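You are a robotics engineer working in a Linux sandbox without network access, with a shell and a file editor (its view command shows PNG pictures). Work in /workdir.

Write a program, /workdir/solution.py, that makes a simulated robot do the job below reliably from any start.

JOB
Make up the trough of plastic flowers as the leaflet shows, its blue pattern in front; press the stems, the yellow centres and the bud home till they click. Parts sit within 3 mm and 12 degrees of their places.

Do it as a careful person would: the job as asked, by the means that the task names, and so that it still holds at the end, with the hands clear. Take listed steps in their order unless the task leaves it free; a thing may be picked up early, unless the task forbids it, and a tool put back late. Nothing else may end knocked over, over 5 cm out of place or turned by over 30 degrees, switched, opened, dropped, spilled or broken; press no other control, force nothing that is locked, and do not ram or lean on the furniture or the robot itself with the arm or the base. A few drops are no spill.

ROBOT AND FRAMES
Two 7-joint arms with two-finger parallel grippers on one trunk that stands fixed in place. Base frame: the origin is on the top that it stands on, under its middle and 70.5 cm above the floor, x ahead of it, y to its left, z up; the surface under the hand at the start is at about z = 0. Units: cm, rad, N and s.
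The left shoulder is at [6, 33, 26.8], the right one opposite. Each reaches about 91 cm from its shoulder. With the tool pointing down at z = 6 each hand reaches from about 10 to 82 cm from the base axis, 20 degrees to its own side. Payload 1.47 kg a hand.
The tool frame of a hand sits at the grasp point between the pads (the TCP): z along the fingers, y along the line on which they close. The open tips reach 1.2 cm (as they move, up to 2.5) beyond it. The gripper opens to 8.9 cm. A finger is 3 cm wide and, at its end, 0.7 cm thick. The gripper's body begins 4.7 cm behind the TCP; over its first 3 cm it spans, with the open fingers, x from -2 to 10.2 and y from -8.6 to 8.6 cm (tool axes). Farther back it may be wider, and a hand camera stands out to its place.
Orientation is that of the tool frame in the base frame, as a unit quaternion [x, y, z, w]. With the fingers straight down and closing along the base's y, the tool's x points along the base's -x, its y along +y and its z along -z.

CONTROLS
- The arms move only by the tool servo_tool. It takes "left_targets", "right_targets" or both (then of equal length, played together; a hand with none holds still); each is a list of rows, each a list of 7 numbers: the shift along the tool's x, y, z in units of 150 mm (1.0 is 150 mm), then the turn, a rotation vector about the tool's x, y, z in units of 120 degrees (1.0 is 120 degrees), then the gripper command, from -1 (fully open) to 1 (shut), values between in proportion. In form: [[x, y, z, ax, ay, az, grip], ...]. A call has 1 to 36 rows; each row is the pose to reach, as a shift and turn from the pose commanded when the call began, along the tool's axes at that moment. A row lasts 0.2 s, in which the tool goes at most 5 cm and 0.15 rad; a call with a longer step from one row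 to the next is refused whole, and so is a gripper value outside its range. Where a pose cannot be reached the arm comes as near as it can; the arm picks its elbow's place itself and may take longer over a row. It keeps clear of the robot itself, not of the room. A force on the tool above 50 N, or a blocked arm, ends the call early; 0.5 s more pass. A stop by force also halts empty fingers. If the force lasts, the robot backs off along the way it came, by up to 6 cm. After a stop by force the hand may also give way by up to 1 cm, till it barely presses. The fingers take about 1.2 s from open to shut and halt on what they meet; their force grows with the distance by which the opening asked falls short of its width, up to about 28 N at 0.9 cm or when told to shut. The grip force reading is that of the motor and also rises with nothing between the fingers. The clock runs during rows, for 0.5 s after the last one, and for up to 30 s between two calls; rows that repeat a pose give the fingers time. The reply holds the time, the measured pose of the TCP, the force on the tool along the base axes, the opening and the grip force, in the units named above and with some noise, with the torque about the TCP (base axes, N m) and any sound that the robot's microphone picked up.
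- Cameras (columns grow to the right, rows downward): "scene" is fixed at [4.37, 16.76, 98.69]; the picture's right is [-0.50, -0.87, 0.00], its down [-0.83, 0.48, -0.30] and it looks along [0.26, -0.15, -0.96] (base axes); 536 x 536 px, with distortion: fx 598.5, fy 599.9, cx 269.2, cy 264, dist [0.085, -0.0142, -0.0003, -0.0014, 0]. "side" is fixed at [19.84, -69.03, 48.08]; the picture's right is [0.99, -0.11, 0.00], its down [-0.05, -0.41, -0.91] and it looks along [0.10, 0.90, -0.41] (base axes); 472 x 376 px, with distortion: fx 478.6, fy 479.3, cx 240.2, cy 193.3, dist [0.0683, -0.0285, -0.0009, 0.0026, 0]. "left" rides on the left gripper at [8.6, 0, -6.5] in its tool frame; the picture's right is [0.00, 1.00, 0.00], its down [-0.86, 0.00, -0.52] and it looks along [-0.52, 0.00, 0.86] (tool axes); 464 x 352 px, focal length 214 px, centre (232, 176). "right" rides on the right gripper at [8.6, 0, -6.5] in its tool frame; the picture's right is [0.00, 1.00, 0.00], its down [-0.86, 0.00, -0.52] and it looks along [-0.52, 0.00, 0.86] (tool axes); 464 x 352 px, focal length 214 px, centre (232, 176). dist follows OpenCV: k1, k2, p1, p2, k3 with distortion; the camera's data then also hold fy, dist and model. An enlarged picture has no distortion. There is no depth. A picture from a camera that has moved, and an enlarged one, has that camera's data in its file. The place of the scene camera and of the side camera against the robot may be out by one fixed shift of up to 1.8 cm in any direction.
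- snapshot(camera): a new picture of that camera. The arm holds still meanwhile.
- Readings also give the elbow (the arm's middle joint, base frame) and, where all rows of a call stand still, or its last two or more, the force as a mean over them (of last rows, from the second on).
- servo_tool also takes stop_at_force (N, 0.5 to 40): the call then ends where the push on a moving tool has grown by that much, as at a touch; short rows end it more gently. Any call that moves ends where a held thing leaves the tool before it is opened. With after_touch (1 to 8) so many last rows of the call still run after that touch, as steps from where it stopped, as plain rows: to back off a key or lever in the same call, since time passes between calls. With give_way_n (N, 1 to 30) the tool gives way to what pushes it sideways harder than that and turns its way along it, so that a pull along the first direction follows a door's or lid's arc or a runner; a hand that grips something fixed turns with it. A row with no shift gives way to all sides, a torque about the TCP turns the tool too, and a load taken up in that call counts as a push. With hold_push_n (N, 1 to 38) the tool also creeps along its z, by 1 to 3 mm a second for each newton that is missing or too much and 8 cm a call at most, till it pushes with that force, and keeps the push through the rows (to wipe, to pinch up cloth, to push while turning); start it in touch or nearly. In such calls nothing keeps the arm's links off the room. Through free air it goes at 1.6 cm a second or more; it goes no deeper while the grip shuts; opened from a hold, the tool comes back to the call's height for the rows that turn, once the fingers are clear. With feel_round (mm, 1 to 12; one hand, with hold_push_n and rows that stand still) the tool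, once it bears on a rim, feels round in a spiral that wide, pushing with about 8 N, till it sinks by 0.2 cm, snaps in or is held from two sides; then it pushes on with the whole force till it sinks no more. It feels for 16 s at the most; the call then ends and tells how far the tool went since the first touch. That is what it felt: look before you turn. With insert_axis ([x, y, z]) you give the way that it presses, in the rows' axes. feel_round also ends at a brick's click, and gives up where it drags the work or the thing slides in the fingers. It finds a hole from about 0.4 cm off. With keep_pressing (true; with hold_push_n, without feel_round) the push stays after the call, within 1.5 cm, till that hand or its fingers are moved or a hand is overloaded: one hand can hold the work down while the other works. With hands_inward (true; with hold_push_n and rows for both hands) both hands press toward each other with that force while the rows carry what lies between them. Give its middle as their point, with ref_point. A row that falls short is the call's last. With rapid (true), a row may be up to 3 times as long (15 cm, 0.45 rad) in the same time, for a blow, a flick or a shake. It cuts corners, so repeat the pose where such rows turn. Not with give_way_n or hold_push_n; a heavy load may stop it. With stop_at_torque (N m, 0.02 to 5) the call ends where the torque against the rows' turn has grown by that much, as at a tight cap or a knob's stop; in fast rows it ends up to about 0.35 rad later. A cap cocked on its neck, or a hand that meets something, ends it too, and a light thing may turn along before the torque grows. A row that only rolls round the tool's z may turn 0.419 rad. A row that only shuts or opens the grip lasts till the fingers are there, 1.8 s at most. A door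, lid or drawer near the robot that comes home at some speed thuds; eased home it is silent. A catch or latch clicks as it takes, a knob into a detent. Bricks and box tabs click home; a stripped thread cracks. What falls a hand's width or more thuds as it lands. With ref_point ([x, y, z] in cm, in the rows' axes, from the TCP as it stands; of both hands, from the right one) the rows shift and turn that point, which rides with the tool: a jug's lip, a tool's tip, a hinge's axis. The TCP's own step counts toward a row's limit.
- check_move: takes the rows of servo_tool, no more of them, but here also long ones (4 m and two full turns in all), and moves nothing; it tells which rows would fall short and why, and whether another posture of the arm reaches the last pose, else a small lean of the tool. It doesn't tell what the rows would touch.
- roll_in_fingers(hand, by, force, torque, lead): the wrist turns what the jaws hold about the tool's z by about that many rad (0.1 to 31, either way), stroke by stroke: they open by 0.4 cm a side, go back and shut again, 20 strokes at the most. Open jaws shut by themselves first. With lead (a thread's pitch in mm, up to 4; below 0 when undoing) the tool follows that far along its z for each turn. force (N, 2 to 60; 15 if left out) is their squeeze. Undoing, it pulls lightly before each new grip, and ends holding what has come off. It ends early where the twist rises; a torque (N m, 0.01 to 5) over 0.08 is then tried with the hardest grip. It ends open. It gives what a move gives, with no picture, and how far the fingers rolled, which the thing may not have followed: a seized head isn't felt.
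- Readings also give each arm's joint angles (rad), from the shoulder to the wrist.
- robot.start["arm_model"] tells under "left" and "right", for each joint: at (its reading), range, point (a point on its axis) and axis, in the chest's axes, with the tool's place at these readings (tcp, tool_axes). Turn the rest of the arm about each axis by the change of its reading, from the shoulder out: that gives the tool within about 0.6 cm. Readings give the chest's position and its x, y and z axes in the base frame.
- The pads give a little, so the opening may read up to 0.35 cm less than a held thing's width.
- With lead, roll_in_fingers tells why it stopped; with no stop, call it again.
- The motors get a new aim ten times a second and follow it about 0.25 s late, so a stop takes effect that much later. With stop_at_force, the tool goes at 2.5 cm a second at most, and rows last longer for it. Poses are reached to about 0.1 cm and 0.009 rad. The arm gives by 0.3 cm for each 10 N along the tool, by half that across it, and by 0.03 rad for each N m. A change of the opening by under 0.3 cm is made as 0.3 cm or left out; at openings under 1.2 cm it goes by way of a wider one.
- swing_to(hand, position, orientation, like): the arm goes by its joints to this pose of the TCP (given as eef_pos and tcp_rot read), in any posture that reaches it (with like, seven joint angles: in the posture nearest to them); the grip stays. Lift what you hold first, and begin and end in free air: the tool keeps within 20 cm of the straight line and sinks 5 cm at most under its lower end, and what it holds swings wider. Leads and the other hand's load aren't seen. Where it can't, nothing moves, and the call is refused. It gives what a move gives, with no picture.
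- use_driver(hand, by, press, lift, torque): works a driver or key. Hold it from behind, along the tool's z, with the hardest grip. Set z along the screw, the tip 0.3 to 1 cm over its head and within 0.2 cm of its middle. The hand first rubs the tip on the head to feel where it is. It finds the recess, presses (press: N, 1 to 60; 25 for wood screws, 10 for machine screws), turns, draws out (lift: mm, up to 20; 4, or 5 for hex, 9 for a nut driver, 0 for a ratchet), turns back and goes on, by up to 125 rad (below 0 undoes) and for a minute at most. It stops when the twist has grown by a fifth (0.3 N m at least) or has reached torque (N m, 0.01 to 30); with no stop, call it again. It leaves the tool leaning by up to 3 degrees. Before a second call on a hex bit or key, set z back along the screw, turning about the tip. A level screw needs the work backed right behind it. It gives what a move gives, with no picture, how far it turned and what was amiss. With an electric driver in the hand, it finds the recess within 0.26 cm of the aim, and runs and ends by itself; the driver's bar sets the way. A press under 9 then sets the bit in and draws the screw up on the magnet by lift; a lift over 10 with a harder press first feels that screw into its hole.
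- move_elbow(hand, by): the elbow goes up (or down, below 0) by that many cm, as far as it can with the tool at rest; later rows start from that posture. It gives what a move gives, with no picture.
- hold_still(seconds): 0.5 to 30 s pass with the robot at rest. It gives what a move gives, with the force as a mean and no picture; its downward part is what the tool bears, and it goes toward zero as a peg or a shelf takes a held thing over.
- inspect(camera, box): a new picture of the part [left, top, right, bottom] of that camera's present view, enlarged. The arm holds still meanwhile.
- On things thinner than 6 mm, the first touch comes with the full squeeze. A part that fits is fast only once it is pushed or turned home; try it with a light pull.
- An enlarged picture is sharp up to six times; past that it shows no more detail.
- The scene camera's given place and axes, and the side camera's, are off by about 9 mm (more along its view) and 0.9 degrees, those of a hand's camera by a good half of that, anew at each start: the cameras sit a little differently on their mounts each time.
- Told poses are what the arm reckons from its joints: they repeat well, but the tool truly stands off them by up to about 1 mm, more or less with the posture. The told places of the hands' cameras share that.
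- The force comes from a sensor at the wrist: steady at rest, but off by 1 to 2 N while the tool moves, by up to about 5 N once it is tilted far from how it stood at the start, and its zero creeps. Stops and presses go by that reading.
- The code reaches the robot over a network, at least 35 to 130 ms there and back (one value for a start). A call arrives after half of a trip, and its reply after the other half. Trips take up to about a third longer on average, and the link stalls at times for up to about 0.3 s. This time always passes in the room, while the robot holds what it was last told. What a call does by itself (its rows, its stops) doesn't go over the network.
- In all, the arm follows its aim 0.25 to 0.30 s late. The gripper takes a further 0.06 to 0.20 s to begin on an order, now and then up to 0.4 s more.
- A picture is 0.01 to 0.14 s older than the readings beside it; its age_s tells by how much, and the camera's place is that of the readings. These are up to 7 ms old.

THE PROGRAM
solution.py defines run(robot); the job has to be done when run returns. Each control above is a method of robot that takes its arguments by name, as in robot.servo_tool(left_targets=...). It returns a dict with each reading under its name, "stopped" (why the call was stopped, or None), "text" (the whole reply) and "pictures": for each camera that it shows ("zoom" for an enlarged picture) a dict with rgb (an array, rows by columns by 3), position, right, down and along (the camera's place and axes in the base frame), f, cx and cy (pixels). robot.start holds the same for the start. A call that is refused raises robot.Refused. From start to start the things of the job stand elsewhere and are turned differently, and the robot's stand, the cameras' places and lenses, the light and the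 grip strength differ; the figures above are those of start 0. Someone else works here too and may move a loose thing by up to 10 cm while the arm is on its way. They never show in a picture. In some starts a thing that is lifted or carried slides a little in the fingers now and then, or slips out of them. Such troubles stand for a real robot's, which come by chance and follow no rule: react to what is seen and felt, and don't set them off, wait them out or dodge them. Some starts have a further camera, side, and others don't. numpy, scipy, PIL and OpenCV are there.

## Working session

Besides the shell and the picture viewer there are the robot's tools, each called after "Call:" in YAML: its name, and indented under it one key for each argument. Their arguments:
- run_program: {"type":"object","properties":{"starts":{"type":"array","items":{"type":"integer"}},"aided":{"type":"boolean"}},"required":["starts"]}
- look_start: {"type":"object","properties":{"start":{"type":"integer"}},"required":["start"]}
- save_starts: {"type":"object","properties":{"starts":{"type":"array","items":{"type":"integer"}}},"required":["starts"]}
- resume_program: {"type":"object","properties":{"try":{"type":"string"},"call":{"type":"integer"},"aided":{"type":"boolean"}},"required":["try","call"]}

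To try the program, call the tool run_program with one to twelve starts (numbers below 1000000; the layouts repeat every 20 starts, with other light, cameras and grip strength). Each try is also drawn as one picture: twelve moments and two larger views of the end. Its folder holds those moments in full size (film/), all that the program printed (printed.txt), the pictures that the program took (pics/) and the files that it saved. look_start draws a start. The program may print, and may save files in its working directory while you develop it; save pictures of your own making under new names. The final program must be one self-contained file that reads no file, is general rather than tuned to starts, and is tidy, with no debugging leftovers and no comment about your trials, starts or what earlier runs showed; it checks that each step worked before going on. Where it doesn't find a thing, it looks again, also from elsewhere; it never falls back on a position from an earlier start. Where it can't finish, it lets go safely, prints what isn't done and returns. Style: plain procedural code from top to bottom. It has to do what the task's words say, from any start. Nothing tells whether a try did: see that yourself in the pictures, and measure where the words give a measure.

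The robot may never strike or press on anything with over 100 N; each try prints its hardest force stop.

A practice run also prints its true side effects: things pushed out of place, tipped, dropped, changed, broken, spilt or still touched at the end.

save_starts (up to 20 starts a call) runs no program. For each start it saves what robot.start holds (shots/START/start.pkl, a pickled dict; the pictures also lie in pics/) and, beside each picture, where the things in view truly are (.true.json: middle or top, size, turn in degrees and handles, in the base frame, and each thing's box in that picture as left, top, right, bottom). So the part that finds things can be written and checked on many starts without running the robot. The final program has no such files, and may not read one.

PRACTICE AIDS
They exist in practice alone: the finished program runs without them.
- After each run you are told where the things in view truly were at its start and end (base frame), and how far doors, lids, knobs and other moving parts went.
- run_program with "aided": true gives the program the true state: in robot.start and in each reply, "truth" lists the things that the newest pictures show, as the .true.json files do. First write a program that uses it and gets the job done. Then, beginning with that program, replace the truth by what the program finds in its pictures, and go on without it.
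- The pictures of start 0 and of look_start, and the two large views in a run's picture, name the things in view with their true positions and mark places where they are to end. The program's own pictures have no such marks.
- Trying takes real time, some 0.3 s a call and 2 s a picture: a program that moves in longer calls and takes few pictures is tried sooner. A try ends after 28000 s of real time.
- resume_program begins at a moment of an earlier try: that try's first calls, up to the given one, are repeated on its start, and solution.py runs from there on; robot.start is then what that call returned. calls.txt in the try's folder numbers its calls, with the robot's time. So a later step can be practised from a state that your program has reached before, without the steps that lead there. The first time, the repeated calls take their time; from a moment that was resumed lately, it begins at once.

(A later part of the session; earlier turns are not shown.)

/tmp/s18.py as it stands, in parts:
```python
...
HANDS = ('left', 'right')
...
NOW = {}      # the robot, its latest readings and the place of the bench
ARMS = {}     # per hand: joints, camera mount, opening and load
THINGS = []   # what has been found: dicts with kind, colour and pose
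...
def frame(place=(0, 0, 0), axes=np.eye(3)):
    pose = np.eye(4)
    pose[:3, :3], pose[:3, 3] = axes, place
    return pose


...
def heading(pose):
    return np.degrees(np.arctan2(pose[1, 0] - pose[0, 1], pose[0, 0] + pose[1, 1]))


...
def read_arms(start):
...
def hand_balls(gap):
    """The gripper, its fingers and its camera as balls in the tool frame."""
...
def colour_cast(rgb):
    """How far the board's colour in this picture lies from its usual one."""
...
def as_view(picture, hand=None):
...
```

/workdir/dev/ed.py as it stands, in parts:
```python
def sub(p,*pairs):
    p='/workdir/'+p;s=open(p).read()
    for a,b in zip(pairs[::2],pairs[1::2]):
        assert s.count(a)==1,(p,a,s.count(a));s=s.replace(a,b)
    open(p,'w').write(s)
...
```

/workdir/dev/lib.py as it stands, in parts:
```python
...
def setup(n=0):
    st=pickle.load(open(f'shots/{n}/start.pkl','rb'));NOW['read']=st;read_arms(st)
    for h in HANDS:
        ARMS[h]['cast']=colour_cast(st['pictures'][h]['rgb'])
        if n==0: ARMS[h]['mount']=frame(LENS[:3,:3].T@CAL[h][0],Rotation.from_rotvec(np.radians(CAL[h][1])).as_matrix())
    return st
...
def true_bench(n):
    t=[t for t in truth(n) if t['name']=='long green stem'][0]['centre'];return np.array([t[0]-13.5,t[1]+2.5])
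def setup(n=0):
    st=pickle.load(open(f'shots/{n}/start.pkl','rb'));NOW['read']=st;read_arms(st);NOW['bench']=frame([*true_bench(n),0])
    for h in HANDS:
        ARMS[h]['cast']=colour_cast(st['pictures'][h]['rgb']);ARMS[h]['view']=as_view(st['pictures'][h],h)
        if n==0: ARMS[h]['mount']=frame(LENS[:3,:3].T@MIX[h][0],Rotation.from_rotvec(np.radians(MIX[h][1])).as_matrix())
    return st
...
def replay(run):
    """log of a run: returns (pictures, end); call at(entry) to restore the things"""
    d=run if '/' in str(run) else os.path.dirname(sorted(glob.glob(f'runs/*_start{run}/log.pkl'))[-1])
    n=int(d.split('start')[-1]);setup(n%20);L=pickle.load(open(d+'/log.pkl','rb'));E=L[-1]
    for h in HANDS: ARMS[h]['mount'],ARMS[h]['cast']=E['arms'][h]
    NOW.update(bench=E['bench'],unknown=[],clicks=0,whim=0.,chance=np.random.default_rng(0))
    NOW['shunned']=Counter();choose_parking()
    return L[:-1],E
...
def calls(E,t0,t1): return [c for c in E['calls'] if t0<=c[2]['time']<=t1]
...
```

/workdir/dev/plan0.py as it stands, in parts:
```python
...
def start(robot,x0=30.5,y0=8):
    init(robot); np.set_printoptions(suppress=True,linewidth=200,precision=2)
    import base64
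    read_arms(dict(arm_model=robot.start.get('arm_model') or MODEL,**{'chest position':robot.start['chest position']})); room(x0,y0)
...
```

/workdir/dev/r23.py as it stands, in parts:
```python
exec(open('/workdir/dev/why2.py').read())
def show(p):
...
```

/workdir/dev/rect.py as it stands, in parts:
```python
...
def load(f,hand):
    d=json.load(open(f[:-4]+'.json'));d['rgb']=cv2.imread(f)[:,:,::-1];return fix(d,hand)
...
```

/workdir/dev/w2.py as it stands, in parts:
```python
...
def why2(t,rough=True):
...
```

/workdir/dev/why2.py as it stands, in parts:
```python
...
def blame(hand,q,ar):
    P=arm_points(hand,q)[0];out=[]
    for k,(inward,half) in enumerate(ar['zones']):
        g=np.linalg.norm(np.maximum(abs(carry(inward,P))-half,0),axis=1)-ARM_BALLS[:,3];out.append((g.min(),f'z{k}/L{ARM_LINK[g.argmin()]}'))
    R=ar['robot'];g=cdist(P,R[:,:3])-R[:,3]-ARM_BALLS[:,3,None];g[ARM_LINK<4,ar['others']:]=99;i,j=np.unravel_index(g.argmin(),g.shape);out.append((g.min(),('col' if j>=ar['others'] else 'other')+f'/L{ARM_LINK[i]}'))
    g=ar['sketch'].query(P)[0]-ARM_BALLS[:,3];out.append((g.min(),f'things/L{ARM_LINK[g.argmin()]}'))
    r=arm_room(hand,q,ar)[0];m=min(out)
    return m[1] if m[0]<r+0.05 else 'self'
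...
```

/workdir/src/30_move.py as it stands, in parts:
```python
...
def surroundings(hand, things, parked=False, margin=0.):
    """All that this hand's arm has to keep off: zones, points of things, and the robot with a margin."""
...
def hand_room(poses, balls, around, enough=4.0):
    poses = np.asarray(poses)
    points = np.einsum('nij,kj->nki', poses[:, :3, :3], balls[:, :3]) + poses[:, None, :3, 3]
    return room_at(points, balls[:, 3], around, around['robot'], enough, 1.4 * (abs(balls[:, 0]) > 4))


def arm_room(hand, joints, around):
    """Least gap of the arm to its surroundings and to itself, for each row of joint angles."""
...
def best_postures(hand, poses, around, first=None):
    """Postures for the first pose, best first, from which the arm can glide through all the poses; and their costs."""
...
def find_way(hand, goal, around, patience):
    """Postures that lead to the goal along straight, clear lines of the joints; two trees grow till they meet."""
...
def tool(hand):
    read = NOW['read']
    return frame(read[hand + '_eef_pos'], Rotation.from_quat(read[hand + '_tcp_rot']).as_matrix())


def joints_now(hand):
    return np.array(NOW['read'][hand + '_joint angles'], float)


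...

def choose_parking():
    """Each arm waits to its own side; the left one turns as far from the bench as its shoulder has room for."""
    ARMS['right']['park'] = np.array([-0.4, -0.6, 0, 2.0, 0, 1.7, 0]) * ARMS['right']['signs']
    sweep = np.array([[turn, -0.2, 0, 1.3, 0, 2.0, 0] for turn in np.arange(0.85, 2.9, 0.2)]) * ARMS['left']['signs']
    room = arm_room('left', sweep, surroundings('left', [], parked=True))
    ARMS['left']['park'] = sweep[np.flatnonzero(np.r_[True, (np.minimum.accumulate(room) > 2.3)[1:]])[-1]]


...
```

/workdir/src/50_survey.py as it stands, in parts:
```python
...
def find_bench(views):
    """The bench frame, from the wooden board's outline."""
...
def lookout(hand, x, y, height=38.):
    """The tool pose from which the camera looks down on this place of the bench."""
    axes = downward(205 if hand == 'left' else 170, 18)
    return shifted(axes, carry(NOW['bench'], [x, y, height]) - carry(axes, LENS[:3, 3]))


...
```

```bash
cd /workdir; export OMP_NUM_THREADS=1 OPENBLAS_NUM_THREADS=1; cat dev/log.py; head -60 runs/034_start100/calls.txt | cut -c1-200
```

```text
import pickle,time
LOG=[];CALLS=[];_order=order
def order(control,**a):
    try: r=_order(control,**a)
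    except Trouble as e:
        say('REFUSED',str(e)[:330],*([joints_now(a['hand']),np.array(a['like'])] if 'like' in a else []));raise
    if 'left_eef_pos' in r: CALLS.append((control,a,{k:v for k,v in r.items() if k not in('pictures','truth','arm_model')}))
    extra=[l for l in r.get('text','').split('\n') if l and not l.startswith(('left_','right_','chest','time','left joints','right joints','heard','picture','zoom'))]
    if control=='swing_to' and (r['stopped'] or abs(joints_now(a['hand'])-a['like']).max()>0.25): say('SWING',r['stopped'],joints_now(a['hand']),np.array(a['like']))
    extra=[l for l in extra if 'hardest' not in l and 'so far' not in l]
    if control=='check_move' and 'short' in r['text']: say('CHECK',r['text'][:200],tool(list(a)[0][:-8])[:3,3])
    if control=='swing_to': NOW['swings']=NOW.get('swings',0)+1
    if control=='servo_tool' and extra and not (r['stopped'] and 'force' in r['stopped'] and 'stop_at_force' in a): say('TEXT',r['stopped'],str(extra)[:260])
    if any(l.startswith('heard') for l in r.get('text','').split('\n')): say([l for l in r['text'].split('\n') if l.startswith('heard')])
    if control in('snapshot','inspect'):
        d=dict(list(r['pictures'].values())[0] if control=='snapshot' else r['pictures']['zoom']);d['tag']=NOW.get('tag','');d['hand']=a['camera'];d['truth']=r.get('truth')
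        d['read']={k:v for k,v in NOW['read'].items() if k not in('pictures','text','truth','arm_model')}
        d['jpg']=cv2.imencode('.jpg',d.pop('rgb'),[1,97,cv2.IMWRITE_JPEG_SAMPLING_FACTOR,cv2.IMWRITE_JPEG_SAMPLING_FACTOR_444])[1];LOG.append(d)
    return r
def dump(): pickle.dump(LOG,open('log.pkl','wb'))
def attempt(f,*a,**k):
    try: f(*a,**k);return True
    except Trouble as e: print('FAIL',str(e)[:200])
def brief(tag,hand):
    r=NOW['read'];extra=[l for l in r['text'].split('\n') if l and not l.startswith(('left_','right_','chest','time','left joints','right joints','stopped in'))]
    print(tag,round(r['time'],1),np.array(r[hand+'_eef_pos']),'F',np.array(r[hand+'_contact_force']),'gap',round(r[hand+'_finger_gap'],2),r[hand+'_grasp_force'],(r['stopped'] or '')[:40],extra or '')
def watch(hand,P,dist,yaw,lean,up=-8.):
    R=downward(yaw,lean);a=np.radians(31.2+up);pose=shifted(R,np.array(P)-carry(R,[8.6,0,-6.5]+dist*np.array([-np.sin(a),0,np.cos(a)])))
    if hand_room([pose],carried_balls(hand),surroundings(hand,all_but()))[0]<1: raise Trouble('no room')
    go_to(hand,[pose])
np.set_printoptions(suppress=True,linewidth=200,precision=2)
NOTES=open('notes.txt','w') if __import__('os').getcwd()!='/workdir' else None
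VIEWS=[]
def say(*a): print(f"{NOW['read']['time']:.0f}",*a,file=NOTES,flush=True)
def _lean(P): return round(np.degrees(np.arctan2(P[2,0],-P[2,2])))
def _yaw(P): return round(np.degrees(np.arctan2(P[0,1],-P[1,1])))%360
def _shot(tag,views,form,pose,old):
    ims=[]
    for v in views:
        im=np.ascontiguousarray(np.clip(v['smooth'][:,:,::-1],0,255).astype(np.uint8))
        if 'blind' in v: im[::3,::3][v['blind'][::3,::3]>0]=(255,0,0)
        for u in pixels(v,carry(pose,outline(v,form,pose,160)[0]))[0]: cv2.circle(im,tuple(np.round(u*8).astype(int).tolist()),6,(255,255,255),-1,cv2.LINE_AA,3)
        cv2.putText(im,f"{NOW['read']['time']:.0f} {tag}",(3,14),0,0.5,(0,255,255),1);ims.append(im)
    for k,im in enumerate(ims): cv2.imwrite(f"n_{NOW['read']['time']:06.1f}_{tag.split()[0]}_{k}.jpg",im)
    VIEWS.append(dict(tag=tag,time=NOW['read']['time'],n=len(LOG),pose=pose,old=old,things=[{k:v for k,v in t.items()} for t in THINGS],load={h:ARMS[h]['load'] and dict(ARMS[h]['load']) for h in HANDS}))
def note(what,*a):
    if what in('examine','pin','holes','grasp'):
        t,pose,share,views=a[:4];tag=f"{what}-{t['kind']} s{share:.2f}"+(f" w{a[5]:.2f}" if len(a)>5 else '')
        if pose is None: say(tag);return
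        m=SHAPES[t['kind']]['middle'] if what!='pin' else SHAPES[t['kind']]['height']*UP
        if what=='grasp': m=0*m
        d=carry(pose,m)-carry(t['pose'],m);r=np.degrees(Rotation.from_matrix(pose[:3,:3]@t['pose'][:3,:3].T).as_rotvec())
        say(tag,carry(pose,m),'d',d,'r',r.round(0),f"T{tilt(pose):.0f}" if what=='examine' else f"gap {opening(views[0]['hand'])}" if what=='grasp' else '');_shot(tag,views,a[4] if len(a)>4 else SHAPES[t['kind']],pose,t['pose'])
    elif what=='moved':
        c,s,p,new,views=a
        if s>0.3:
            say('MOVED?',c,f'{s:.2f}',p,[(t['kind'],t['colour'],middle_of(t),round(tilt(t['pose']))) for t in new])
            _shot(f'moved-{c}',without(views,c)[0],SHAPES['centre'],frame(p),frame(p))
    elif what=='grip':
        h,p,t=a;say('GRIP',t['kind'],t['colour'],h,f"c{p['cost']:.0f} lean {_lean(tool(h))} yaw {_yaw(tool(h))} w{p['hold']['width']:.2f} gap {opening(h)} F{NOW['read'][h+'_grasp_force']}",force(h),'off',(tool(h)-p['way'][0])[:3,3],'seat' if p['direct'] else 'stage')
    elif what=='thread':
        h,o,left,entry,aim=a;say('thread',o,f'left {left:.2f} entry {entry:.2f} lean {_lean(aim)} yaw {_yaw(aim)}','off',(tool(h)-aim)[:2,3],force(h))
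    elif what=='push':
        h,s,b,n,c=a;say('push',n,c,force(h),(tool(h)-s)[:3,3])
    elif what=='down':
        h,t=a;say('down',t['pose'][:3,3],f'lean {_lean(tool(h))} yaw {_yaw(tool(h))}',force(h))
    elif what=='seat':
        t,g=a;o=inv(g)@t['pose'];say('SEAT',t['kind'],t['hole'],o[:3,3],f"T{tilt(o):.0f} spin {wrapped(heading(o),SHAPES[t['kind']]['period']):.0f}",t.get('home'))
    elif what=='TROUBLE' and not isinstance(a[0],Trouble): say(what,__import__('traceback').format_exc()[-700:])
    else: say(what,*a)
def finish():
    LOG.append(dict(tag='end',arms={h:(ARMS[h]['mount'],ARMS[h].get('cast')) for h in HANDS},bench=NOW.get('bench'),views=VIEWS,things=THINGS,calls=CALLS));dump()
1 2.6 s servo_tool
2 4.2 s servo_tool
3 5.4 s servo_tool
4 9.2 s servo_tool
5 10.5 s swing_to
6 13.0 s servo_tool
7 14.3 s swing_to
8 16.6 s servo_tool
9 17.8 s swing_to
10 20.0 s servo_tool
11 21.2 s swing_to
12 23.4 s servo_tool
13 24.7 s swing_to
14 26.9 s servo_tool
15 28.1 s swing_to
16 30.0 s servo_tool
17 31.2 s swing_to
18 33.2 s servo_tool
19 34.3 s swing_to
20 35.6 s servo_tool
21 36.7 s swing_to
22 39.1 s servo_tool
23 39.3 s check_move
24 40.4 s hold_still
25 40.6 s snapshot
26 43.6 s servo_tool
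27 44.6 s servo_tool
28 45.8 s hold_still
29 45.9 s inspect
30 46.1 s inspect
31 46.2 s inspect
32 48.1 s servo_tool
33 49.5 s hold_still
34 49.6 s inspect
35 49.8 s inspect
36 49.9 s inspect
37 51.8 s servo_tool
38 53.0 s hold_still
39 53.2 s inspect
40 53.3 s inspect
41 53.5 s inspect
42 55.2 s servo_tool
43 56.4 s hold_still
44 56.5 s inspect
45 56.7 s inspect
46 56.9 s inspect
47 62.4 s servo_tool
48 63.7 s swing_to
49 70.1 s servo_tool
50 71.6 s servo_tool
51 108.1 s servo_tool
52 114.4 s servo_tool
53 116.7 s servo_tool
54 116.9 s check_move
55 118.1 s hold_still
56 118.2 s snapshot
57 120.5 s servo_tool
58 121.5 s servo_tool
59 122.6 s hold_still
60 122.8 s inspect
```

View /workdir/runs/034_start100/film.png

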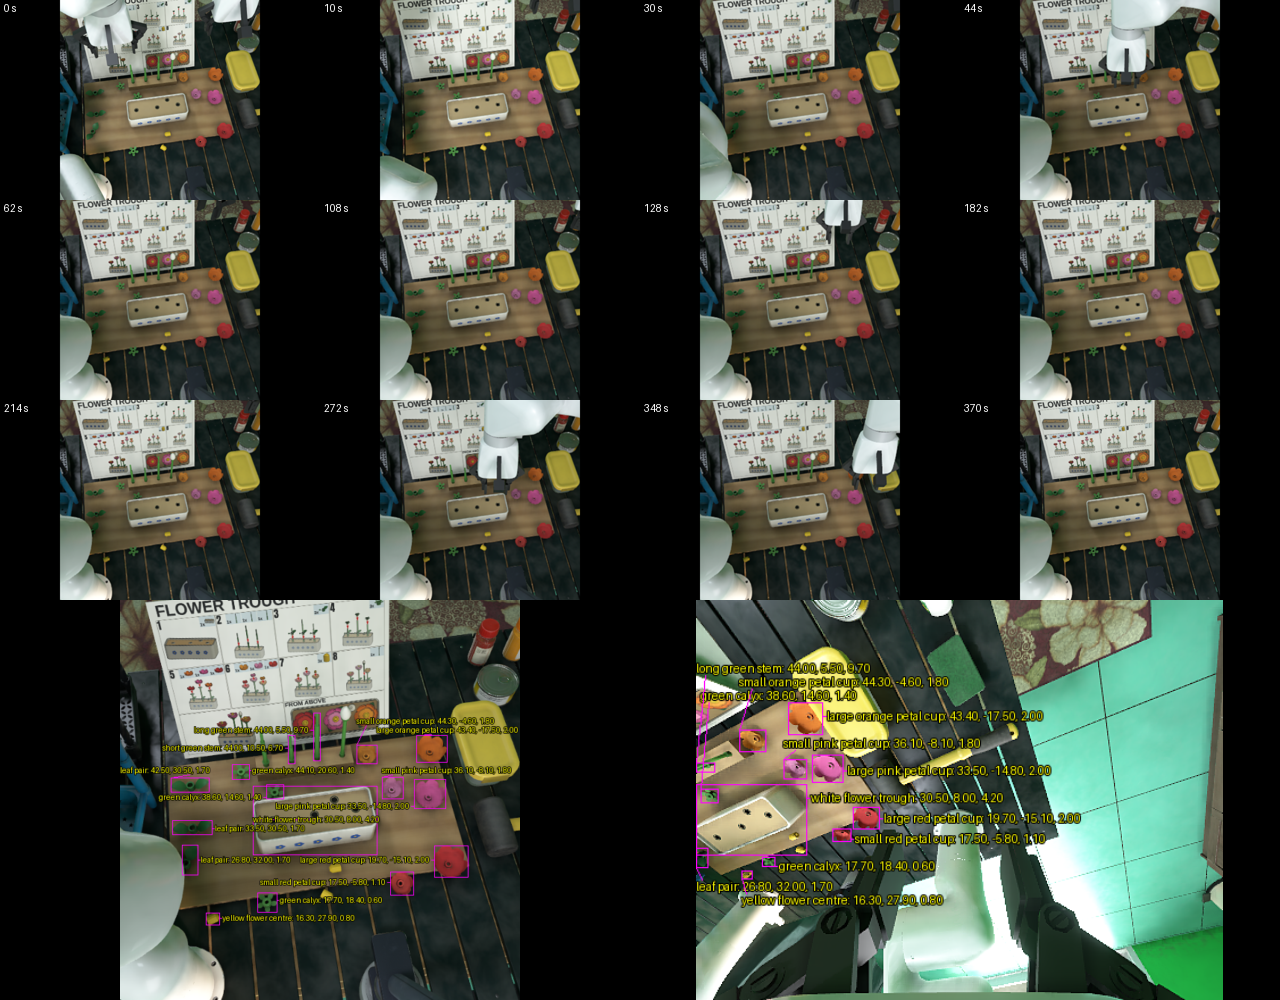

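```bash
cd /workdir; export OMP_NUM_THREADS=1 OPENBLAS_NUM_THREADS=1; cat dev/why.py | head -30; cat > dev/s1.py <<'E'
exec(open('/workdir/dev/why2.py').read())
L,E=replay('runs/034_start100')
print('bench',E['bench'][:3,3],heading(E['bench']),true_bench(0))
NOW['unknown']=[(frame([3, 0, 0]), (18, 27, 10)), (frame([13.5, 0, 0]), (5, 14, 22))]
c=calls(E,60,72)[-1];NOW['read']=c[2];THINGS[:]=[]
print('left',joints_now('left'),'park',ARMS['left']['park'],'right',joints_now('right'),ARMS['right']['park'])
ar=surroundings('left',[])
q=joints_now('left');print('room now',arm_room('left',q[None],ar),blame('left',q,ar),hand_room([tool('left')],hand_balls(8.8),ar),tool('left')[:3,3])
sweep = np.array([[turn, -0.2, 0, 1.3, 0, 2.0, 0] for turn in np.arange(0.85, 2.9, 0.2)]) * ARMS['left']['signs']
print(arm_room('left',sweep,ar),[blame('left',s,ar) for s in sweep])
for ahead,aside in ((0, 0), (0, -3), (-3, -3), (0, 6), (-5, -6), (0, 12)):
    places = [(x + ahead, (y + aside)) for x, y in ((-9, 2), (-9, 15), (7, 15), (7, 2))]
    poses=[lookout('left',x,y) for x,y in places]
    g,cs=best_postures('left',poses,ar);print(ahead,aside,len(g),cs[:2],[len(best_postures('left',[p],ar)[0]) for p in poses])
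    if len(g):
        t=time.time();w=find_way('left',g[0],ar,250);print('  way',len(w),time.time()-t,g[0],arm_room('left',g[:1],ar),blame('left',g[0],ar))
E
python dev/s1.py
```

```text
exec(open('/workdir/dev/lib.py').read())
src=open('dev/mock.py').read();src=src[src.index("st=pickle.load"):src.index("def tris")].replace('ground(','ground0(')
lean=lambda P:round(np.degrees(np.arctan2(P[2,0],-P[2,2])));yaw=lambda P:round(np.degrees(np.arctan2(P[0,1],-P[1,1])))%360
def world(n,upto=0):
    global W,B,TR
    N=n;setup(N);G=dict(globals(),N=n,rng=np.random.default_rng(N));exec(src,G);W,B,TR=G['W'],G['B'],G['TR'];THINGS[:]=W
    NOW.update(unknown=[],whim=0,shunned=Counter(),chance=np.random.default_rng(0));NOW['read']=dict(NOW['read'])
    if N==15 and os.environ.get('TURN'): TR['pose']=B@frame([0,0,.8])@turned('z',-90)
    choose_parking()
    for hand in HANDS: NOW['read'][hand+'_joint angles']=ARMS[hand]['park']
    for kind,colour,hole in LEAFLET[:upto]:
        t=[t for t in THINGS if (t['kind'],t['colour'])==(kind,colour) and 'hole' not in t][0];t.update(pose=seat(kind,hole)[0],hole=hole)
def near(x,y): return min(W,key=lambda t:np.linalg.norm(middle_of(t)[:2]-B[:2,3]-[x,y]))
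def why(t,pose=None,drop=None,mx=14):
    A={h:surroundings(h,all_but(t),parked=True) for h in HANDS};res={}
    for h in holds(t['kind']):
        for c,P in stances(h,t['pose'] if pose is None else pose,A['left'],drop):
            k=(lean(P),yaw(P))
            if k not in res or res[k][0]>c+h['cost']: res[k]=(c+h['cost'],h,P)
    out={}
    for k in sorted(res):
        c,h,P=res[k];s=''
        for hd in HANDS:
            n=len(postures(hd,P));b=best_postures(hd,[shifted(P,6*UP),P],A[hd])[1]
            s+=f'{hd[0]}{b[0]:.0f}' if len(b) else hd[0].upper() if n else ''
        out.setdefault(k[0],[]).append(f"{k[1]}:{c:.0f}{s}{'' if approach(h,P,A['left']) is not None else '!'}")
    for k,v in out.items(): print('  lean',k,' '.join(v[:8]))
bench [30.3  7.9  0. ] 2.0 [30.5  8. ]
left [-2.695 -0.202 -0.117  1.3   -0.03   2.     0.026] park [-1.45 -0.2  -0.    1.3  -0.    2.   -0.  ] right [-0.054 -0.621 -0.204  1.998 -0.127  1.71   0.159] [-0.4 -0.6  0.   2.   0.   1.7  0. ]
room now [1.451] z0/L1 [4.] [-27.47  43.07  54.65]
[ 4.     4.     4.     2.99   1.613  0.591  0.167 -0.02   0.242  1.188  2.551] ['self', 'self', 'self', 'z0/L1', 'z0/L1', 'z0/L1', 'z0/L1', 'z0/L1', 'z0/L1', 'z0/L1', 'z0/L1']
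0 0 20 [4.723 4.788] [40, 56, 25, 29]
  way 0 0.6816692352294922 [-0.495 -0.777  0.747  2.279  0.646  1.775 -2.647] [4.] self
0 -3 21 [3.183 3.217] [40, 55, 27, 22]
  way 0 0.6080667972564697 [-0.244 -0.608  0.676  2.254  0.574  1.638 -2.445] [4.] self
-3 -3 25 [1.89  1.962] [36, 51, 33, 30]
  way 0 0.6909270286560059 [ 0.223 -0.574  0.368  2.336  0.452  1.546 -2.244] [4.] self
0 6 0 [] [53, 0, 0, 29]
-5 -6 24 [1.829 1.882] [43, 49, 38, 28]
  way 0 0.7323284149169922 [ 0.445 -0.53   0.289  2.329  0.429  1.477 -2.092] [4.] self
0 12 0 [] [56, 0, 0, 24]
```

```bash
cd /workdir; export OMP_NUM_THREADS=1 OPENBLAS_NUM_THREADS=1; ls shots | tr '\n' ' '; cat > dev/s2.py <<'E'
exec(open('/workdir/dev/why2.py').read())
for n in [0,5,9,4,1,3]:
    st=setup(n);NOW['unknown']=[(frame([3, 0, 0]), (18, 27, 10)), (frame([13.5, 0, 0]), (5, 14, 22))];THINGS[:]=[]
    choose_parking();ar=surroundings('left',[],parked=True)
    sweep = np.array([[turn, -0.2, 0, 1.3, 0, 2.0, 0] for turn in np.arange(0.85, 2.9, 0.2)]) * ARMS['left']['signs']
    print(n,true_bench(n),arm_room('left',sweep,ar).round(1),ARMS['left']['park'][0])
E
python dev/s2.py
```

```text
0 1 10 11 12 13 14 15 16 17 18 19 2 3 4 5 6 7 8 9 0 [30.5  8. ] [4.  4.  4.  4.  2.8 1.9 1.6 1.4 1.6 2.5 3.8] -1.6500000000000004
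5 [25.5  8. ] [ 4.   4.   3.9  2.4  0.8 -0.7 -2.  -2.6 -2.8 -2.4 -1.1] -1.4500000000000002
9 [30.5  8. ] [4.  4.  4.  4.  2.8 1.9 1.6 1.4 1.6 2.5 3.8] -1.6500000000000004
4 [25.5 23. ] [4. 4. 4. 4. 4. 4. 4. 4. 4. 4. 4.] -2.850000000000001
1 [30.5 18. ] [4. 4. 4. 4. 4. 4. 4. 4. 4. 4. 4.] -2.850000000000001
3 [30.5 13. ] [4.  4.  4.  4.  4.  4.  4.  4.  3.9 3.9 4. ] -2.850000000000001
```

Call:
save_starts:
  starts: [100,102,105,109,111,120,125,129,131,135,139,140,145,149,151,155,159,160,165,169]

```text
shots/100: start.pkl, pics/000_scene.true.json, pics/000_right.true.json, pics/000_left.true.json, pics/000_side.true.json
shots/102: start.pkl, pics/000_scene.true.json, pics/000_right.true.json, pics/000_left.true.json, pics/000_side.true.json
shots/105: start.pkl, pics/000_scene.true.json, pics/000_right.true.json, pics/000_left.true.json, pics/000_side.true.json
shots/109: start.pkl, pics/000_scene.true.json, pics/000_right.true.json, pics/000_left.true.json, pics/000_side.true.json
shots/111: start.pkl, pics/000_scene.true.json, pics/000_right.true.json, pics/000_left.true.json, pics/000_side.true.json
shots/120: start.pkl, pics/000_scene.true.json, pics/000_right.true.json, pics/000_left.true.json, pics/000_side.true.json
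shots/125: start.pkl, pics/000_scene.true.json, pics/000_right.true.json, pics/000_left.true.json, pics/000_side.true.json
shots/129: start.pkl, pics/000_scene.true.json, pics/000_right.true.json, pics/000_left.true.json, pics/000_side.true.json
shots/131: start.pkl, pics/000_scene.true.json, pics/000_right.true.json, pics/000_left.true.json, pics/000_side.true.json
shots/135: start.pkl, pics/000_scene.true.json, pics/000_right.true.json, pics/000_left.true.json, pics/000_side.true.json
shots/139: start.pkl, pics/000_scene.true.json, pics/000_right.true.json, pics/000_left.true.json, pics/000_side.true.json
shots/140: start.pkl, pics/000_scene.true.json, pics/000_right.true.json, pics/000_left.true.json, pics/000_side.true.json
shots/145: start.pkl, pics/000_scene.true.json, pics/000_right.true.json, pics/000_left.true.json, pics/000_side.true.json
shots/149: start.pkl, pics/000_scene.true.json, pics/000_right.true.json, pics/000_left.true.json, pics/000_side.true.json
shots/151: start.pkl, pics/000_scene.true.json, pics/000_right.true.json, pics/000_left.true.json, pics/000_side.true.json
shots/155: start.pkl, pics/000_scene.true.json, pics/000_right.true.json, pics/000_left.true.json, pics/000_side.true.json
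shots/159: start.pkl, pics/000_scene.true.json, pics/000_right.true.json, pics/000_left.true.json, pics/000_side.true.json
shots/160: start.pkl, pics/000_scene.true.json, pics/000_right.true.json, pics/000_left.true.json, pics/000_side.true.json
shots/165: start.pkl, pics/000_scene.true.json, pics/000_right.true.json, pics/000_left.true.json, pics/000_side.true.json
shots/169: start.pkl, pics/000_scene.true.json, pics/000_right.true.json, pics/000_left.true.json, pics/000_side.true.json
```

```bash
cd /workdir; export OMP_NUM_THREADS=1 OPENBLAS_NUM_THREADS=1; cat > dev/s3.py <<'E'
exec(open('/workdir/dev/why2.py').read())
for n in sorted(int(d) for d in os.listdir('shots')):
    st=pickle.load(open(f'shots/{n}/start.pkl','rb'));NOW['read']=st;read_arms(st);THINGS[:]=[]
    for hand in HANDS:
        ARMS[hand]['cast'] = colour_cast(st['pictures'][hand]['rgb']);ARMS[hand]['view'] = as_view(st['pictures'][hand], hand)
    try: b=find_bench([as_view(st['pictures']['scene'])] + [ARMS[hand]['view'] for hand in HANDS])
    except Trouble as e: print(n,e);continue
    NOW['bench']=b;NOW['unknown']=[];choose_parking()
    print(n,true_bench(n%20),(b[:2,3]-true_bench(n%20)).round(1),heading(b).round(),ARMS['left']['park'][0].round(2),end=' | ')
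print()
E
python dev/s3.py
```

```text
0 [30.5  8. ] [-0.9 -0.8] 2.0 -1.25 | 1 [30.5 18. ] [ 1.2 -1. ] 0.0 -2.85 | 2 [30.5 18. ] [ 0.5 -1. ] -2.0 -2.85 | 3 [30.5 13. ] [0.5 1.2] 0.0 -2.85 | 4 [25.5 23. ] [-0.1  1. ] 2.0 -2.85 | 5 [25.5  8. ] [-1.5  0.6] -2.0 -1.45 | 6 [30.5 18. ] [-0.2  1.1] -2.0 -2.85 | 7 [30.5 13. ] [ 0.5 -0.2] -2.0 -2.85 | 8 [30.5 13. ] [-0.2 -0.9] 2.0 -2.85 | 9 [30.5  8. ] [ 1.2 -0.8] 0.0 -1.85 | 10 [30.5 13. ] [-1.6  1.2] -2.0 -2.85 | 11 [30.5  8. ] [-0.2  0.6] -2.0 -2.85 | 12 [30.5 13. ] [-0.9 -0.9] 2.0 -2.05 | 13 [30.5 13. ] [1.2 1.2] 0.0 -2.85 | 14 [30.5 13. ] [0.5 0.5] 0.0 -2.85 | 15 [25.5  8. ] [ 0.6 -0.1] 0.0 -1.45 | 16 [30.5 13. ] [-0.9  0.5] -2.0 -2.85 | 17 [30.5 13. ] [ 0.5 -0.2] 2.0 -2.85 | 18 [30.5 23. ] [-0.2  0.3] -2.0 -2.85 | 19 [30.5  8. ] [-0.9 -0.1] -2.0 -1.65 | 100 [30.5  8. ] [1.2 0.6] -2.0 -2.85 | 102 [30.5 18. ] [-0.2  0.4] 2.0 -2.85 | 105 [25.5  8. ] [-0.8 -0.1] 2.0 -1.25 | 109 [30.5  8. ] [-0.2 -0.1] 2.0 -1.45 | 111 [30.5  8. ] [-2.3 -2.9] 2.0 -1.05 | 120 [30.5  8. ] [ 0.5 -0.1] 2.0 -1.45 | 125 [25.5  8. ] [ 0.6 -0.1] 0.0 -1.45 | 129 [30.5  8. ] [-1.6 -0.1] 2.0 -1.45 | 131 [30.5  8. ] [1.2 0.6] -2.0 -2.85 | 135 [25.5  8. ] [-0.1 -0.1] -2.0 -1.45 | 139 [30.5  8. ] [ 0.5 -0.8] 0.0 -1.65 | 140 [30.5  8. ] [0.5 0.6] -2.0 -2.85 | 145 [25.5  8. ] [-0.8 -0.1] -2.0 -1.45 | 149 [30.5  8. ] [ 0.5 -0.8] 0.0 -1.65 | 151 [30.5  8. ] [0.5 2. ] 0.0 -2.85 | 155 [25.5  8. ] [0.6 0.6] -2.0 -1.45 | 159 [30.5  8. ] [-0.2 -0.8] 2.0 -1.45 | 160 [30.5  8. ] [0.5 0.6] -2.0 -2.85 | 165 [25.5  8. ] [-2.9 -0.8] 2.0 -0.85 | 169 [30.5  8. ] [ 0.5 -0.1] 2.0 -1.45 | 
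```

```bash
cd /workdir; export OMP_NUM_THREADS=1 OPENBLAS_NUM_THREADS=1; python - <<'E'
exec(open('dev/ed.py').read())
sub('src/30_move.py', '''def choose_parking():
    """Each arm waits to its own side; the left one turns as far from the bench as its shoulder has room for."""''', '''def choose_parking(farthest):
    """Each arm waits to its own side; the left one turns as far from the bench as its shoulder has room for, up to this angle."""''',
 "np.arange(0.85, 2.9, 0.2)", "np.arange(0.85, farthest, 0.2)")
sub('src/50_survey.py', "22))]\n    choose_parking()", "22))]\n    choose_parking(1.3)", "board\n    choose_parking()", "board\n    choose_parking(2.9)")
E
sed -i 's/choose_parking()/choose_parking(2.9)/' dev/lib.py dev/why.py dev/dryplan.py dev/mock.py; grep -v "head pan" runs/034_start102/notes.txt | grep -n "TROUBLE\|found\|gone\|examine-leaf\|examine-calyx\|MOVED\|missing" | cut -c1-200 | head -90
```

```text
1:96 missing []
2:170 examine-calyx s0.75 [18.34 29.85  1.41] d [0.53 0.07 0.51] r [  14. -174.    3.] T177
3:172 TROUBLE there is no hold for the green calyx
5:260 gone calyx green 0.2348993288590604
6:260 found [('calyx', 'green', array([17.74, 29.83,  0.58]), 0)] []
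23:647 examine-calyx s0.77 [18.3  29.79  0.53] d [ 0.56 -0.04 -0.05] r [-0.  0. -0.] T0
60:1083 examine-leaf s1.01 [33.39 40.44  1.65] d [ 0.35 -0.08 -0.01] r [-1.  0.  0.] T1
66:1140 examine-leaf s0.95 [30.5  25.25  9.34] d [-0.09 -0.1  -0.09] r [-1.  0. -1.] T1
68:1184 examine-leaf s1.00 [42.36 40.6   1.64] d [ 0.33  0.04 -0.02] r [-0.  0.  1.] T1
76:1247 examine-leaf s1.00 [30.54 10.36  9.39] d [ 0.03 -0.2  -0.04] r [-0. -0. -0.] T0
78:1292 examine-leaf s0.47 [17.97 39.61  0.95] d [ 0.27  0.08 -0.42] r [ 0. -0.  1.] T7
79:1292 TROUBLE the green leaf is not where it was
81:1397 gone calyx green 0.17218543046357615
82:1397 found [('leaf', 'green', array([17.69, 39.54,  1.38]), 7), ('calyx', 'green', array([17.75, 29.79,  0.58]), 0)] []
83:1468 examine-calyx s0.96 [18.09 29.77  0.58] d [ 0.34 -0.01 -0.  ] r [-0.  0. -0.] T0
84:1560 examine-leaf s0.36 [17.97 39.56  1.4 ] d [0.28 0.02 0.02] r [ -1. -16.  -1.] T22
85:1560 TROUBLE the green leaf is not where it was
87:1675 found [('leaf', 'green', array([17.67, 39.56,  1.29]), 6)] []
88:1726 examine-leaf s0.44 [18.04 39.53  0.95] d [ 0.37 -0.03 -0.34] r [-4.  3.  1.] T2
89:1726 TROUBLE the green leaf is not where it was
91:1830 found [('leaf', 'green', array([17.69, 39.55,  1.32]), 6)] []
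92:1879 examine-leaf s0.34 [18.06 39.58  1.42] d [0.37 0.03 0.1 ] r [ -0. -17.   1.] T22
93:1879 TROUBLE the green leaf is not where it was
95:1990 gone calyx green 0.3431952662721893
96:1990 found [('calyx', 'green', array([17.79, 29.8 ,  0.65]), 6), ('leaf', 'green', array([17.66, 39.58,  1.27]), 8)] []
97:2044 examine-leaf s0.36 [17.99 39.56  1.4 ] d [ 0.34 -0.02  0.13] r [ -1. -17.  -1.] T22
98:2044 TROUBLE the green leaf is not where it was
100:2158 found [('leaf', 'green', array([17.67, 39.54,  1.29]), 7)] []
101:2223 examine-leaf s0.70 [18.12 39.7   1.04] d [ 0.45  0.17 -0.25] r [-4.  5.  0.] T0
102:2331 examine-leaf s0.63 [18.13 39.71  0.96] d [ 0.02  0.01 -0.08] r [ 4.  1. -0.] T4
103:2333 TROUBLE no hold for the leaf could be settled on
112:2453 found [] []
113:2480 examine-leaf s0.47 [18.05 39.52  0.93] d [-0.09 -0.2  -0.03] r [-3. -3.  1.] T3
114:2480 TROUBLE the green leaf is not where it was
116:2581 found [('leaf', 'green', array([17.69, 39.55,  1.39]), 6)] []
117:2609 examine-calyx s0.98 [39.52 27.55  1.37] d [0.44 0.03 0.01] r [-0. -0.  1.] T0
123:2652 examine-calyx s0.99 [30.49 25.38 13.19] d [-0.03 -0.1  -0.04] r [ 1. -1.  0.] T1
125:2667 examine-calyx s0.98 [44.37 30.19  1.38] d [0.4  0.11 0.  ] r [ 0. -0.  0.] T0
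131:2711 examine-calyx s0.98 [30.56 10.48 16.3 ] d [ 0.   -0.06  0.07] r [ 1. -1. -1.] T1
133:2772 examine-calyx s0.81 [18.07 30.    0.59] d [ 0.28  0.2  -0.06] r [ 0.  6. -0.] T0
134:2774 MOVED? green 0.33 [19.07 33.75  1.69] []
135:2817 examine-calyx s0.82 [18.42 29.55  0.61] d [ 0.35 -0.45  0.01] r [-1. -1.  1.] T1
136:2819 TROUBLE there is no hold for the green calyx
138:2938 gone calyx green 0.14093959731543623
139:2938 found [('calyx', 'green', array([17.76, 29.77,  0.58]), 0)] []
140:3021 examine-calyx s0.94 [18.1  29.76  0.58] d [ 0.34 -0.01  0.  ] r [-0.  0. -0.] T0
168:3388 TROUBLE the orange small is not in the fingers
170:3496 found [('small', 'orange', array([39.83,  5.1 ,  1.72]), 0)] []
```

```bash
cd /workdir; cat src/40_see.py
```

```text
# ---------------------------------------------------------------- seeing

LENS = frame([8.63, 0, -6.52]) @ turned('y', -31.15) @ turned('z', 90)
# Each colour is a stretch of (log red/green, log green/blue), from pale to deep.
HUES = [('green', (-0.17, 0.20), (-0.80, 1.00)), ('green', (-0.30, 0.27), (-1.00, 0.78)),
        ('red', (0.55, 0.04), (1.50, -0.03)), ('pink', (0.27, -0.15), (1.30, -0.70)),
        ('orange', (0.33, 0.62), (0.85, 1.20)), ('yellow', (0.09, 0.72), (0.13, 1.60)),
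        ('wood', (0.09, 0.20), (0.15, 0.42)), ('grey', (0.02, 0.00), (-0.08, 0.03)),
        ('room', (-0.20, 0.05), (-0.70, 0.22)), ('room', (-0.25, -0.08), (-1.40, -0.30))]
COLOURS = ('green', 'red', 'pink', 'orange', 'yellow')
WOOD = np.array([0.13, 0.28])
WHITE = 205   # so much blue is only in what is white
SHARP = 0.15
NEAR = (0.35, 0.3, 0.2, 0.12, 0.08)   # how far a fit searches, round by round, from a good guess


def chroma(rgb):
    logs = np.log(rgb + 10.)
    return logs[..., :2] - logs[..., 1:]


def colour_cast(rgb):
    """How far the board's colour in this picture lies from its usual one."""
    values = chroma(rgb[::3, ::3].astype(np.float32))[rgb[::3, ::3].max(2) > 50]
    middle = WOOD
    for _ in range(10):
        near = values[np.linalg.norm(values - middle, axis=1) < 0.13]
        if len(near) < 300:
            return np.zeros(2)
        middle = near.mean(0)
    return middle - WOOD


def likeness(view, colour):
    """For each pixel, from 0 to 1, how surely it has this colour."""
    if colour not in view['maps']:
        smooth = view['smooth']
        light = smooth.mean(2)
        usual = np.percentile(light[::4, ::4], 70)
        if colour == 'dark':
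            lead = (0.58 * usual - light) / (0.05 * usual + 1)
        else:
            glare = np.clip((smooth[..., :2].min(2, keepdims=True) - 220) / 26, 0, 1)
            values = (chroma(smooth) - view['cast'].astype(np.float32)) * (1 + glare * np.float32([0, 1.8]))
            own, other = np.full((2, *light.shape), 9, np.float32)
            for name, pale, deep in HUES:
                x, y = values[..., 0] - pale[0], values[..., 1] - pale[1]
                dx, dy = deep[0] - pale[0], deep[1] - pale[1]
                share = np.clip((x * dx + y * dy) / (dx * dx + dy * dy), 0, 1)
                nearest = own if name == colour else other
                np.minimum(nearest, np.hypot(x - share * dx, y - share * dy), out=nearest)
            lead = np.minimum((other - own) / 0.035, (smooth.max(2) - 14) / 3)
            if colour == 'wood':
                lead = np.minimum(lead, (WHITE - smooth[..., 2]) / 4)
            if colour == 'yellow':
                lead = np.where(glare[..., 0] > 0, np.maximum(lead, 0), lead)
        view['maps'][colour] = (0.5 + 0.5 * np.tanh(lead / 2)).astype(np.float32)
    return view['maps'][colour]


def as_view(picture, hand=None):
    told = frame(picture['position'], np.array([picture['right'], picture['down'], picture['along']]).T)
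    if hand:
        axes = Rotation.from_matrix([tool(hand)[:3, :3], (told @ inv(LENS))[:3, :3]]).mean().as_matrix()
        told = frame(tool(hand)[:3, 3], axes) @ LENS
    return dict(hand=hand, told=told, f=picture['f'], centre=np.array([picture['cx'], picture['cy']]) - 0.5,
                size=np.array(picture['rgb'].shape[1::-1]), maps={}, dist=picture.get('dist', (0, 0)),
                smooth=cv2.GaussianBlur(picture['rgb'].astype(np.float32), (0, 0), 0.9),
                cast=ARMS[hand]['cast'] if hand else colour_cast(picture['rgb']),
                gap=opening(hand) if hand else None)


def view_from(hand, pose):
    """The whole view that the hand's camera would have with the tool at this pose."""
    return dict(ARMS[hand]['view'], told=pose @ LENS, gap=opening(hand))


def look(hand, points=None, margin=1.0):
    """A new view from the hand's camera, enlarged to these points and a margin round them."""
    if not NOW['settled']:
        order('hold_still', seconds=0.5)
    if points is None:
        return as_view(order('snapshot', camera=hand)['pictures'][hand], hand)
    whole = view_from(hand, tool(hand))
    spots, depth = pixels(whole, points)
    rim = (margin * whole['f'] / depth)[:, None]
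    low, high = np.clip((spots - rim).min(0), 0, whole['size']), np.clip((spots + rim).max(0), 0, whole['size'])
    half = whole['size'] * np.clip(((high - low) / whole['size']).max(), 1 / 6, 0.99) / 2
    middle = np.clip((low + high) / 2, half, whole['size'] - half)
    box = np.round(np.r_[middle - half, middle + half]).astype(int).tolist()
    return as_view(order('inspect', camera=hand, box=box)['pictures']['zoom'], hand)


def eye(view):
    """The camera's true pose, from the told one and its measured seat on the hand."""
    return view['told'] @ ARMS[view['hand']]['mount'] if view['hand'] else view['told']


def tool_in(view):
    return view['told'] @ inv(LENS)


def in_tool(view):
    """The same view with the tool frame as its world, for what rides with the hand."""
    return dict(view, told=LENS)


def pixels(view, points):
    """Where points fall in a view, and their depth."""
    seen = carry(inv(eye(view)), points)
    depth = np.maximum(seen[..., 2], 0.5)
    flat = seen[..., :2] / depth[..., None]
    square = np.minimum((flat ** 2).sum(-1, keepdims=True), 2)
    return flat * (1 + view['dist'][0] * square + view['dist'][1] * square ** 2) * view['f'] + view['centre'], depth


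def within(view, spots, border=0):
    return ((spots > border) & (spots < view['size'] - 1 - border)).all(-1)


def sample(image, spots):
    return cv2.remap(image, np.clip(spots, -9, 9999).astype(np.float32), None, cv2.INTER_LINEAR)


def silhouette(view, form, pose, scale=1.0):
    spots = (pixels(view, carry(pose, form['points']))[0] + 0.5) * scale - 0.5
    mask = np.zeros((view['size'][::-1] * scale).astype(int), np.uint8)
    for corners in np.round(np.clip(spots, -2e4, 2e4) * 8).astype(np.int32)[form['faces']]:
        cv2.fillConvexPoly(mask, corners, 1, shift=3)
    return mask


def outline(view, form, pose, count=200):
    """Points of a shape that lie on its outline in a view, and the outward directions there."""
    spots = pixels(view, carry(pose, form['points']))[0]
    a, b, c = spots[form['faces']].transpose(1, 0, 2)
    facing = (b - a)[:, 0] * (c - a)[:, 1] > (b - a)[:, 1] * (c - a)[:, 0]
    one, two = form['beside'].T
    edges = form['edges'][(facing[one] != facing[two]) | (one == two)]
    lines = spots[edges[:, 1]] - spots[edges[:, 0]]
    ends = np.r_[0, np.cumsum(np.minimum(np.linalg.norm(lines, axis=1), 3000))]
    marks = np.arange(0.5, ends[-1], 2.5)
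    k = np.searchsorted(ends, marks) - 1
    share = ((marks - ends[k]) / (ends[k + 1] - ends[k]))[:, None]
    points = form['points'][edges[k, 0]] * (1 - share) + form['points'][edges[k, 1]] * share
    spots, across = pixels(view, carry(pose, points))[0], unit(lines[k] @ [[0, 1], [-1, 0]])
    keep = np.flatnonzero(within(view, spots, 7))
    mask = silhouette(view, form, pose)
    left, right = (mask[tuple(np.round(spots[keep] + s * across[keep]).astype(int).T[::-1])].astype(int) for s in (-2, 2))
    across[keep] *= (left - right)[:, None]
    keep = keep[left != right]
    keep = keep[np.linspace(0, len(keep) - 1, min(count, len(keep))).astype(int)]
    return points[keep], across[keep]


def finger_zones(gap):
    tip, y = tip_reach(gap), gap / 2
    zones = [(frame([0, 0, -12]), (3, 5.3, 7.7))]
    for side in (1, -1):
        zones += [(frame([0, side * (y + 0.35), tip - 2.05]), (1.56, 0.41, 2.11)),
                  (frame([0, side * (y + 1.0), tip - 2.4]), (0.81, 0.36, 1.76)),
                  (frame([0, side * (y + 2.2), tip - 7]), (2.15, 2.1, 3.15))]
    return zones


def in_sight(view, points, others=(), zones=(), fingers=True):
    """Which points the camera sees past its own fingers, the points of other things and zones."""
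    spots, depth = pixels(view, points)
    free = within(view, spots, 1)
    if 'blind' in view:
        free[free] = view['blind'][tuple(spots[free].round().astype(int).T[::-1])] == 0
    if fingers and view['hand']:
        zones = [*zones, *((tool_in(view) @ pose, half) for pose, half in finger_zones(view['gap']))]
    for pose, half in zones:
        origin = carry(inv(pose), eye(view)[:3, 3])
        rays = carry(inv(pose), points) - origin + 1e-9
        a, b = (-np.array(half) - origin) / rays, (half - origin) / rays
        enter, leave = np.minimum(a, b).max(-1), np.maximum(a, b).min(-1)
        free &= ~((enter < leave) & (enter < 1) & (leave > 0))
    if len(others) and free.any():
        cell = 0.15 * view['f'] / np.median(depth[free])
        near, theirs = pixels(view, others)
        shown = within(view, near, -cell)
        nearest = np.full((view['size'] / cell).astype(int) + 4, 999, np.float32)
        np.minimum.at(nearest, tuple((near[shown] / cell + 1).astype(int).T), theirs[shown])
        nearest = cv2.erode(nearest, np.ones((3, 3)))
        free[free] = nearest[tuple((spots[free] / cell + 1).astype(int).T)] > depth[free] - 0.2
    return free


def blind_to(view, things):
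    """The same view without the places where these things are, be they in front or behind."""
    blind = np.zeros(view['size'][::-1], np.uint8)
    for thing in things:
        form = SHAPES[thing['kind']]
        spot, depth = pixels(view, carry(thing['pose'], form['middle']))
        if depth > 3 and within(view, spot, -2 * form['radius'] * view['f'] / depth):
            width = 2 * int(0.22 * view['f'] / depth + 1.5) + 1
            blind |= cv2.dilate(silhouette(view, form, thing['pose']), np.ones((width, width)))
    return dict(view, blind=blind)


def find_edges(view, colour, spots, across, reach, any_edge):
    """How far out from each spot the colour ends, in pixels, and whether it plainly does.

    With any_edge, a sharp change of shade counts too, though for less.
    """
    steps = np.arange(-reach - 5, reach + 6)
    line = spots[:, None] + steps[:, None] * across[:, None]
    aside = across[:, None] @ [[0, 1], [-1, 0]]
    shade = sum(sample(view['smooth'], line + s * aside) for s in (-1, 0, 1)) / 3
    slope = np.linalg.norm(np.gradient(np.sqrt(shade + 20), axis=1), axis=2)
    alike = ndimage.uniform_filter1d(sample(likeness(view, colour), line), 3, axis=1)
    drop = alike[:, 1:-9] - alike[:, 9:-1]
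    if colour == 'green':
        vivid = ndimage.uniform_filter1d(np.linalg.norm(chroma(shade), axis=2), 3, axis=1)
        drop = np.maximum(drop, alike[:, 1:-9] * (vivid[:, 1:-9] - vivid[:, 9:-1]))
    drop = np.maximum(drop, 0.35 * any_edge * (slope[:, 5:-5] > SHARP))
    peak = (slope[:, 5:-5] >= slope[:, 4:-6]) & (slope[:, 5:-5] >= slope[:, 6:-4])
    score = peak * np.sqrt(slope[:, 5:-5]) * (drop > 0.3) * drop * within(view, line[:, 5:-5], 5) / (1 + (steps[5:-5] / reach) ** 2)
    rows, best = np.arange(len(spots)), score.argmax(1)
    before, at, after = (slope[rows, best + 5 + s] for s in (-1, 0, 1))
    return best - reach + np.clip((after - before) / (2 * (2 * at - before - after) + 1e-6), -0.5, 0.5), score.max(1) > 0


def fit(form, colour, pose, views, others=(), doubt=(1, 1, 1, 20, 20, 20), reaches=(0.7, 0.5, 0.3, 0.2, 0.12, 0.08),
        fingers=True, pivot=None, stretch=1e-4, any_edge=False):
    """Move a shape till its outline lies on the edges of its colour in all the views.

    doubt is how far off the given pose may be along and about the axes of the pivot, a frame on the shape,
    and stretch how far off its size may be. Each view may also show the outline a little shifted or swollen.
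    Returns the pose and the share of the visible outline that was found.
    """
    pivot = frame(form['middle']) if pivot is None else pivot
    start, change, drift = pose @ pivot, np.zeros(7), np.zeros((len(views), 3))
    prior = 1 / np.r_[doubt[:3], np.radians(doubt[3:]), stretch, [0.025] * drift.size] ** 2

    def placed(by):
        return nudged(start, by[:6]) @ np.diag([*[1 + by[6]] * 3, 1]) @ inv(pivot)

    found = 0.
    for reach in reaches:
        rows, gaps, weights, good, total = [], [], [], 0, 0
        now, varied = placed(change), [placed(change + step) for step in np.eye(7) * 1e-4]
        for k, view in enumerate(views):
            points, across = outline(view, form, now)
            free = in_sight(view, carry(now, points), others, fingers=fingers)
            points, across = points[free], across[free]
            if len(points) < 8:
                continue
            spots, depth = pixels(view, carry(now, points))
            size = depth / view['f']
            spots_now = spots + (drift[k, :2] + drift[k, 2] * across) / size[:, None]
            gap, plain = find_edges(view, colour, spots_now, across, int(np.clip(reach / size.mean(), 2, 70)), any_edge)
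            row = np.zeros((len(points), len(prior)))
            for j, other in enumerate(varied):
                row[:, j] = ((pixels(view, carry(other, points))[0] - spots) * across).sum(1) * size / 1e-4
            row[:, 7 + 3 * k:10 + 3 * k] = np.c_[across, np.ones(len(points))]
            rows.append(row[plain])
            gaps.append((gap * size)[plain])
            weights.append(np.full(plain.sum(), 40 / max(len(points), 60) / (0.012 + 0.2 * size.mean()) ** 2))
            good += (plain & (abs(gap) * size < 0.04 + size)).sum()
            total += len(points)
        if not total or sum(map(len, gaps)) < 8:
            return pose, 0.
        rows, gaps, weights = np.vstack(rows), np.concatenate(gaps), np.concatenate(weights)
        step, state = np.zeros(len(prior)), np.r_[change, drift.ravel()]
        for width in reach * np.array([0.6, 0.4, 0.25, 0.2]):
            trust = weights / (1 + ((gaps - rows @ step) / width) ** 2) ** 2
            step = np.linalg.solve(rows.T * trust @ rows + np.diag(prior), rows.T * trust @ gaps - prior * state)
        change, drift, found = change + step[:7], drift + step[7:].reshape(-1, 3), good / total
    return nudged(start, change[:6]) @ inv(pivot), found
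```

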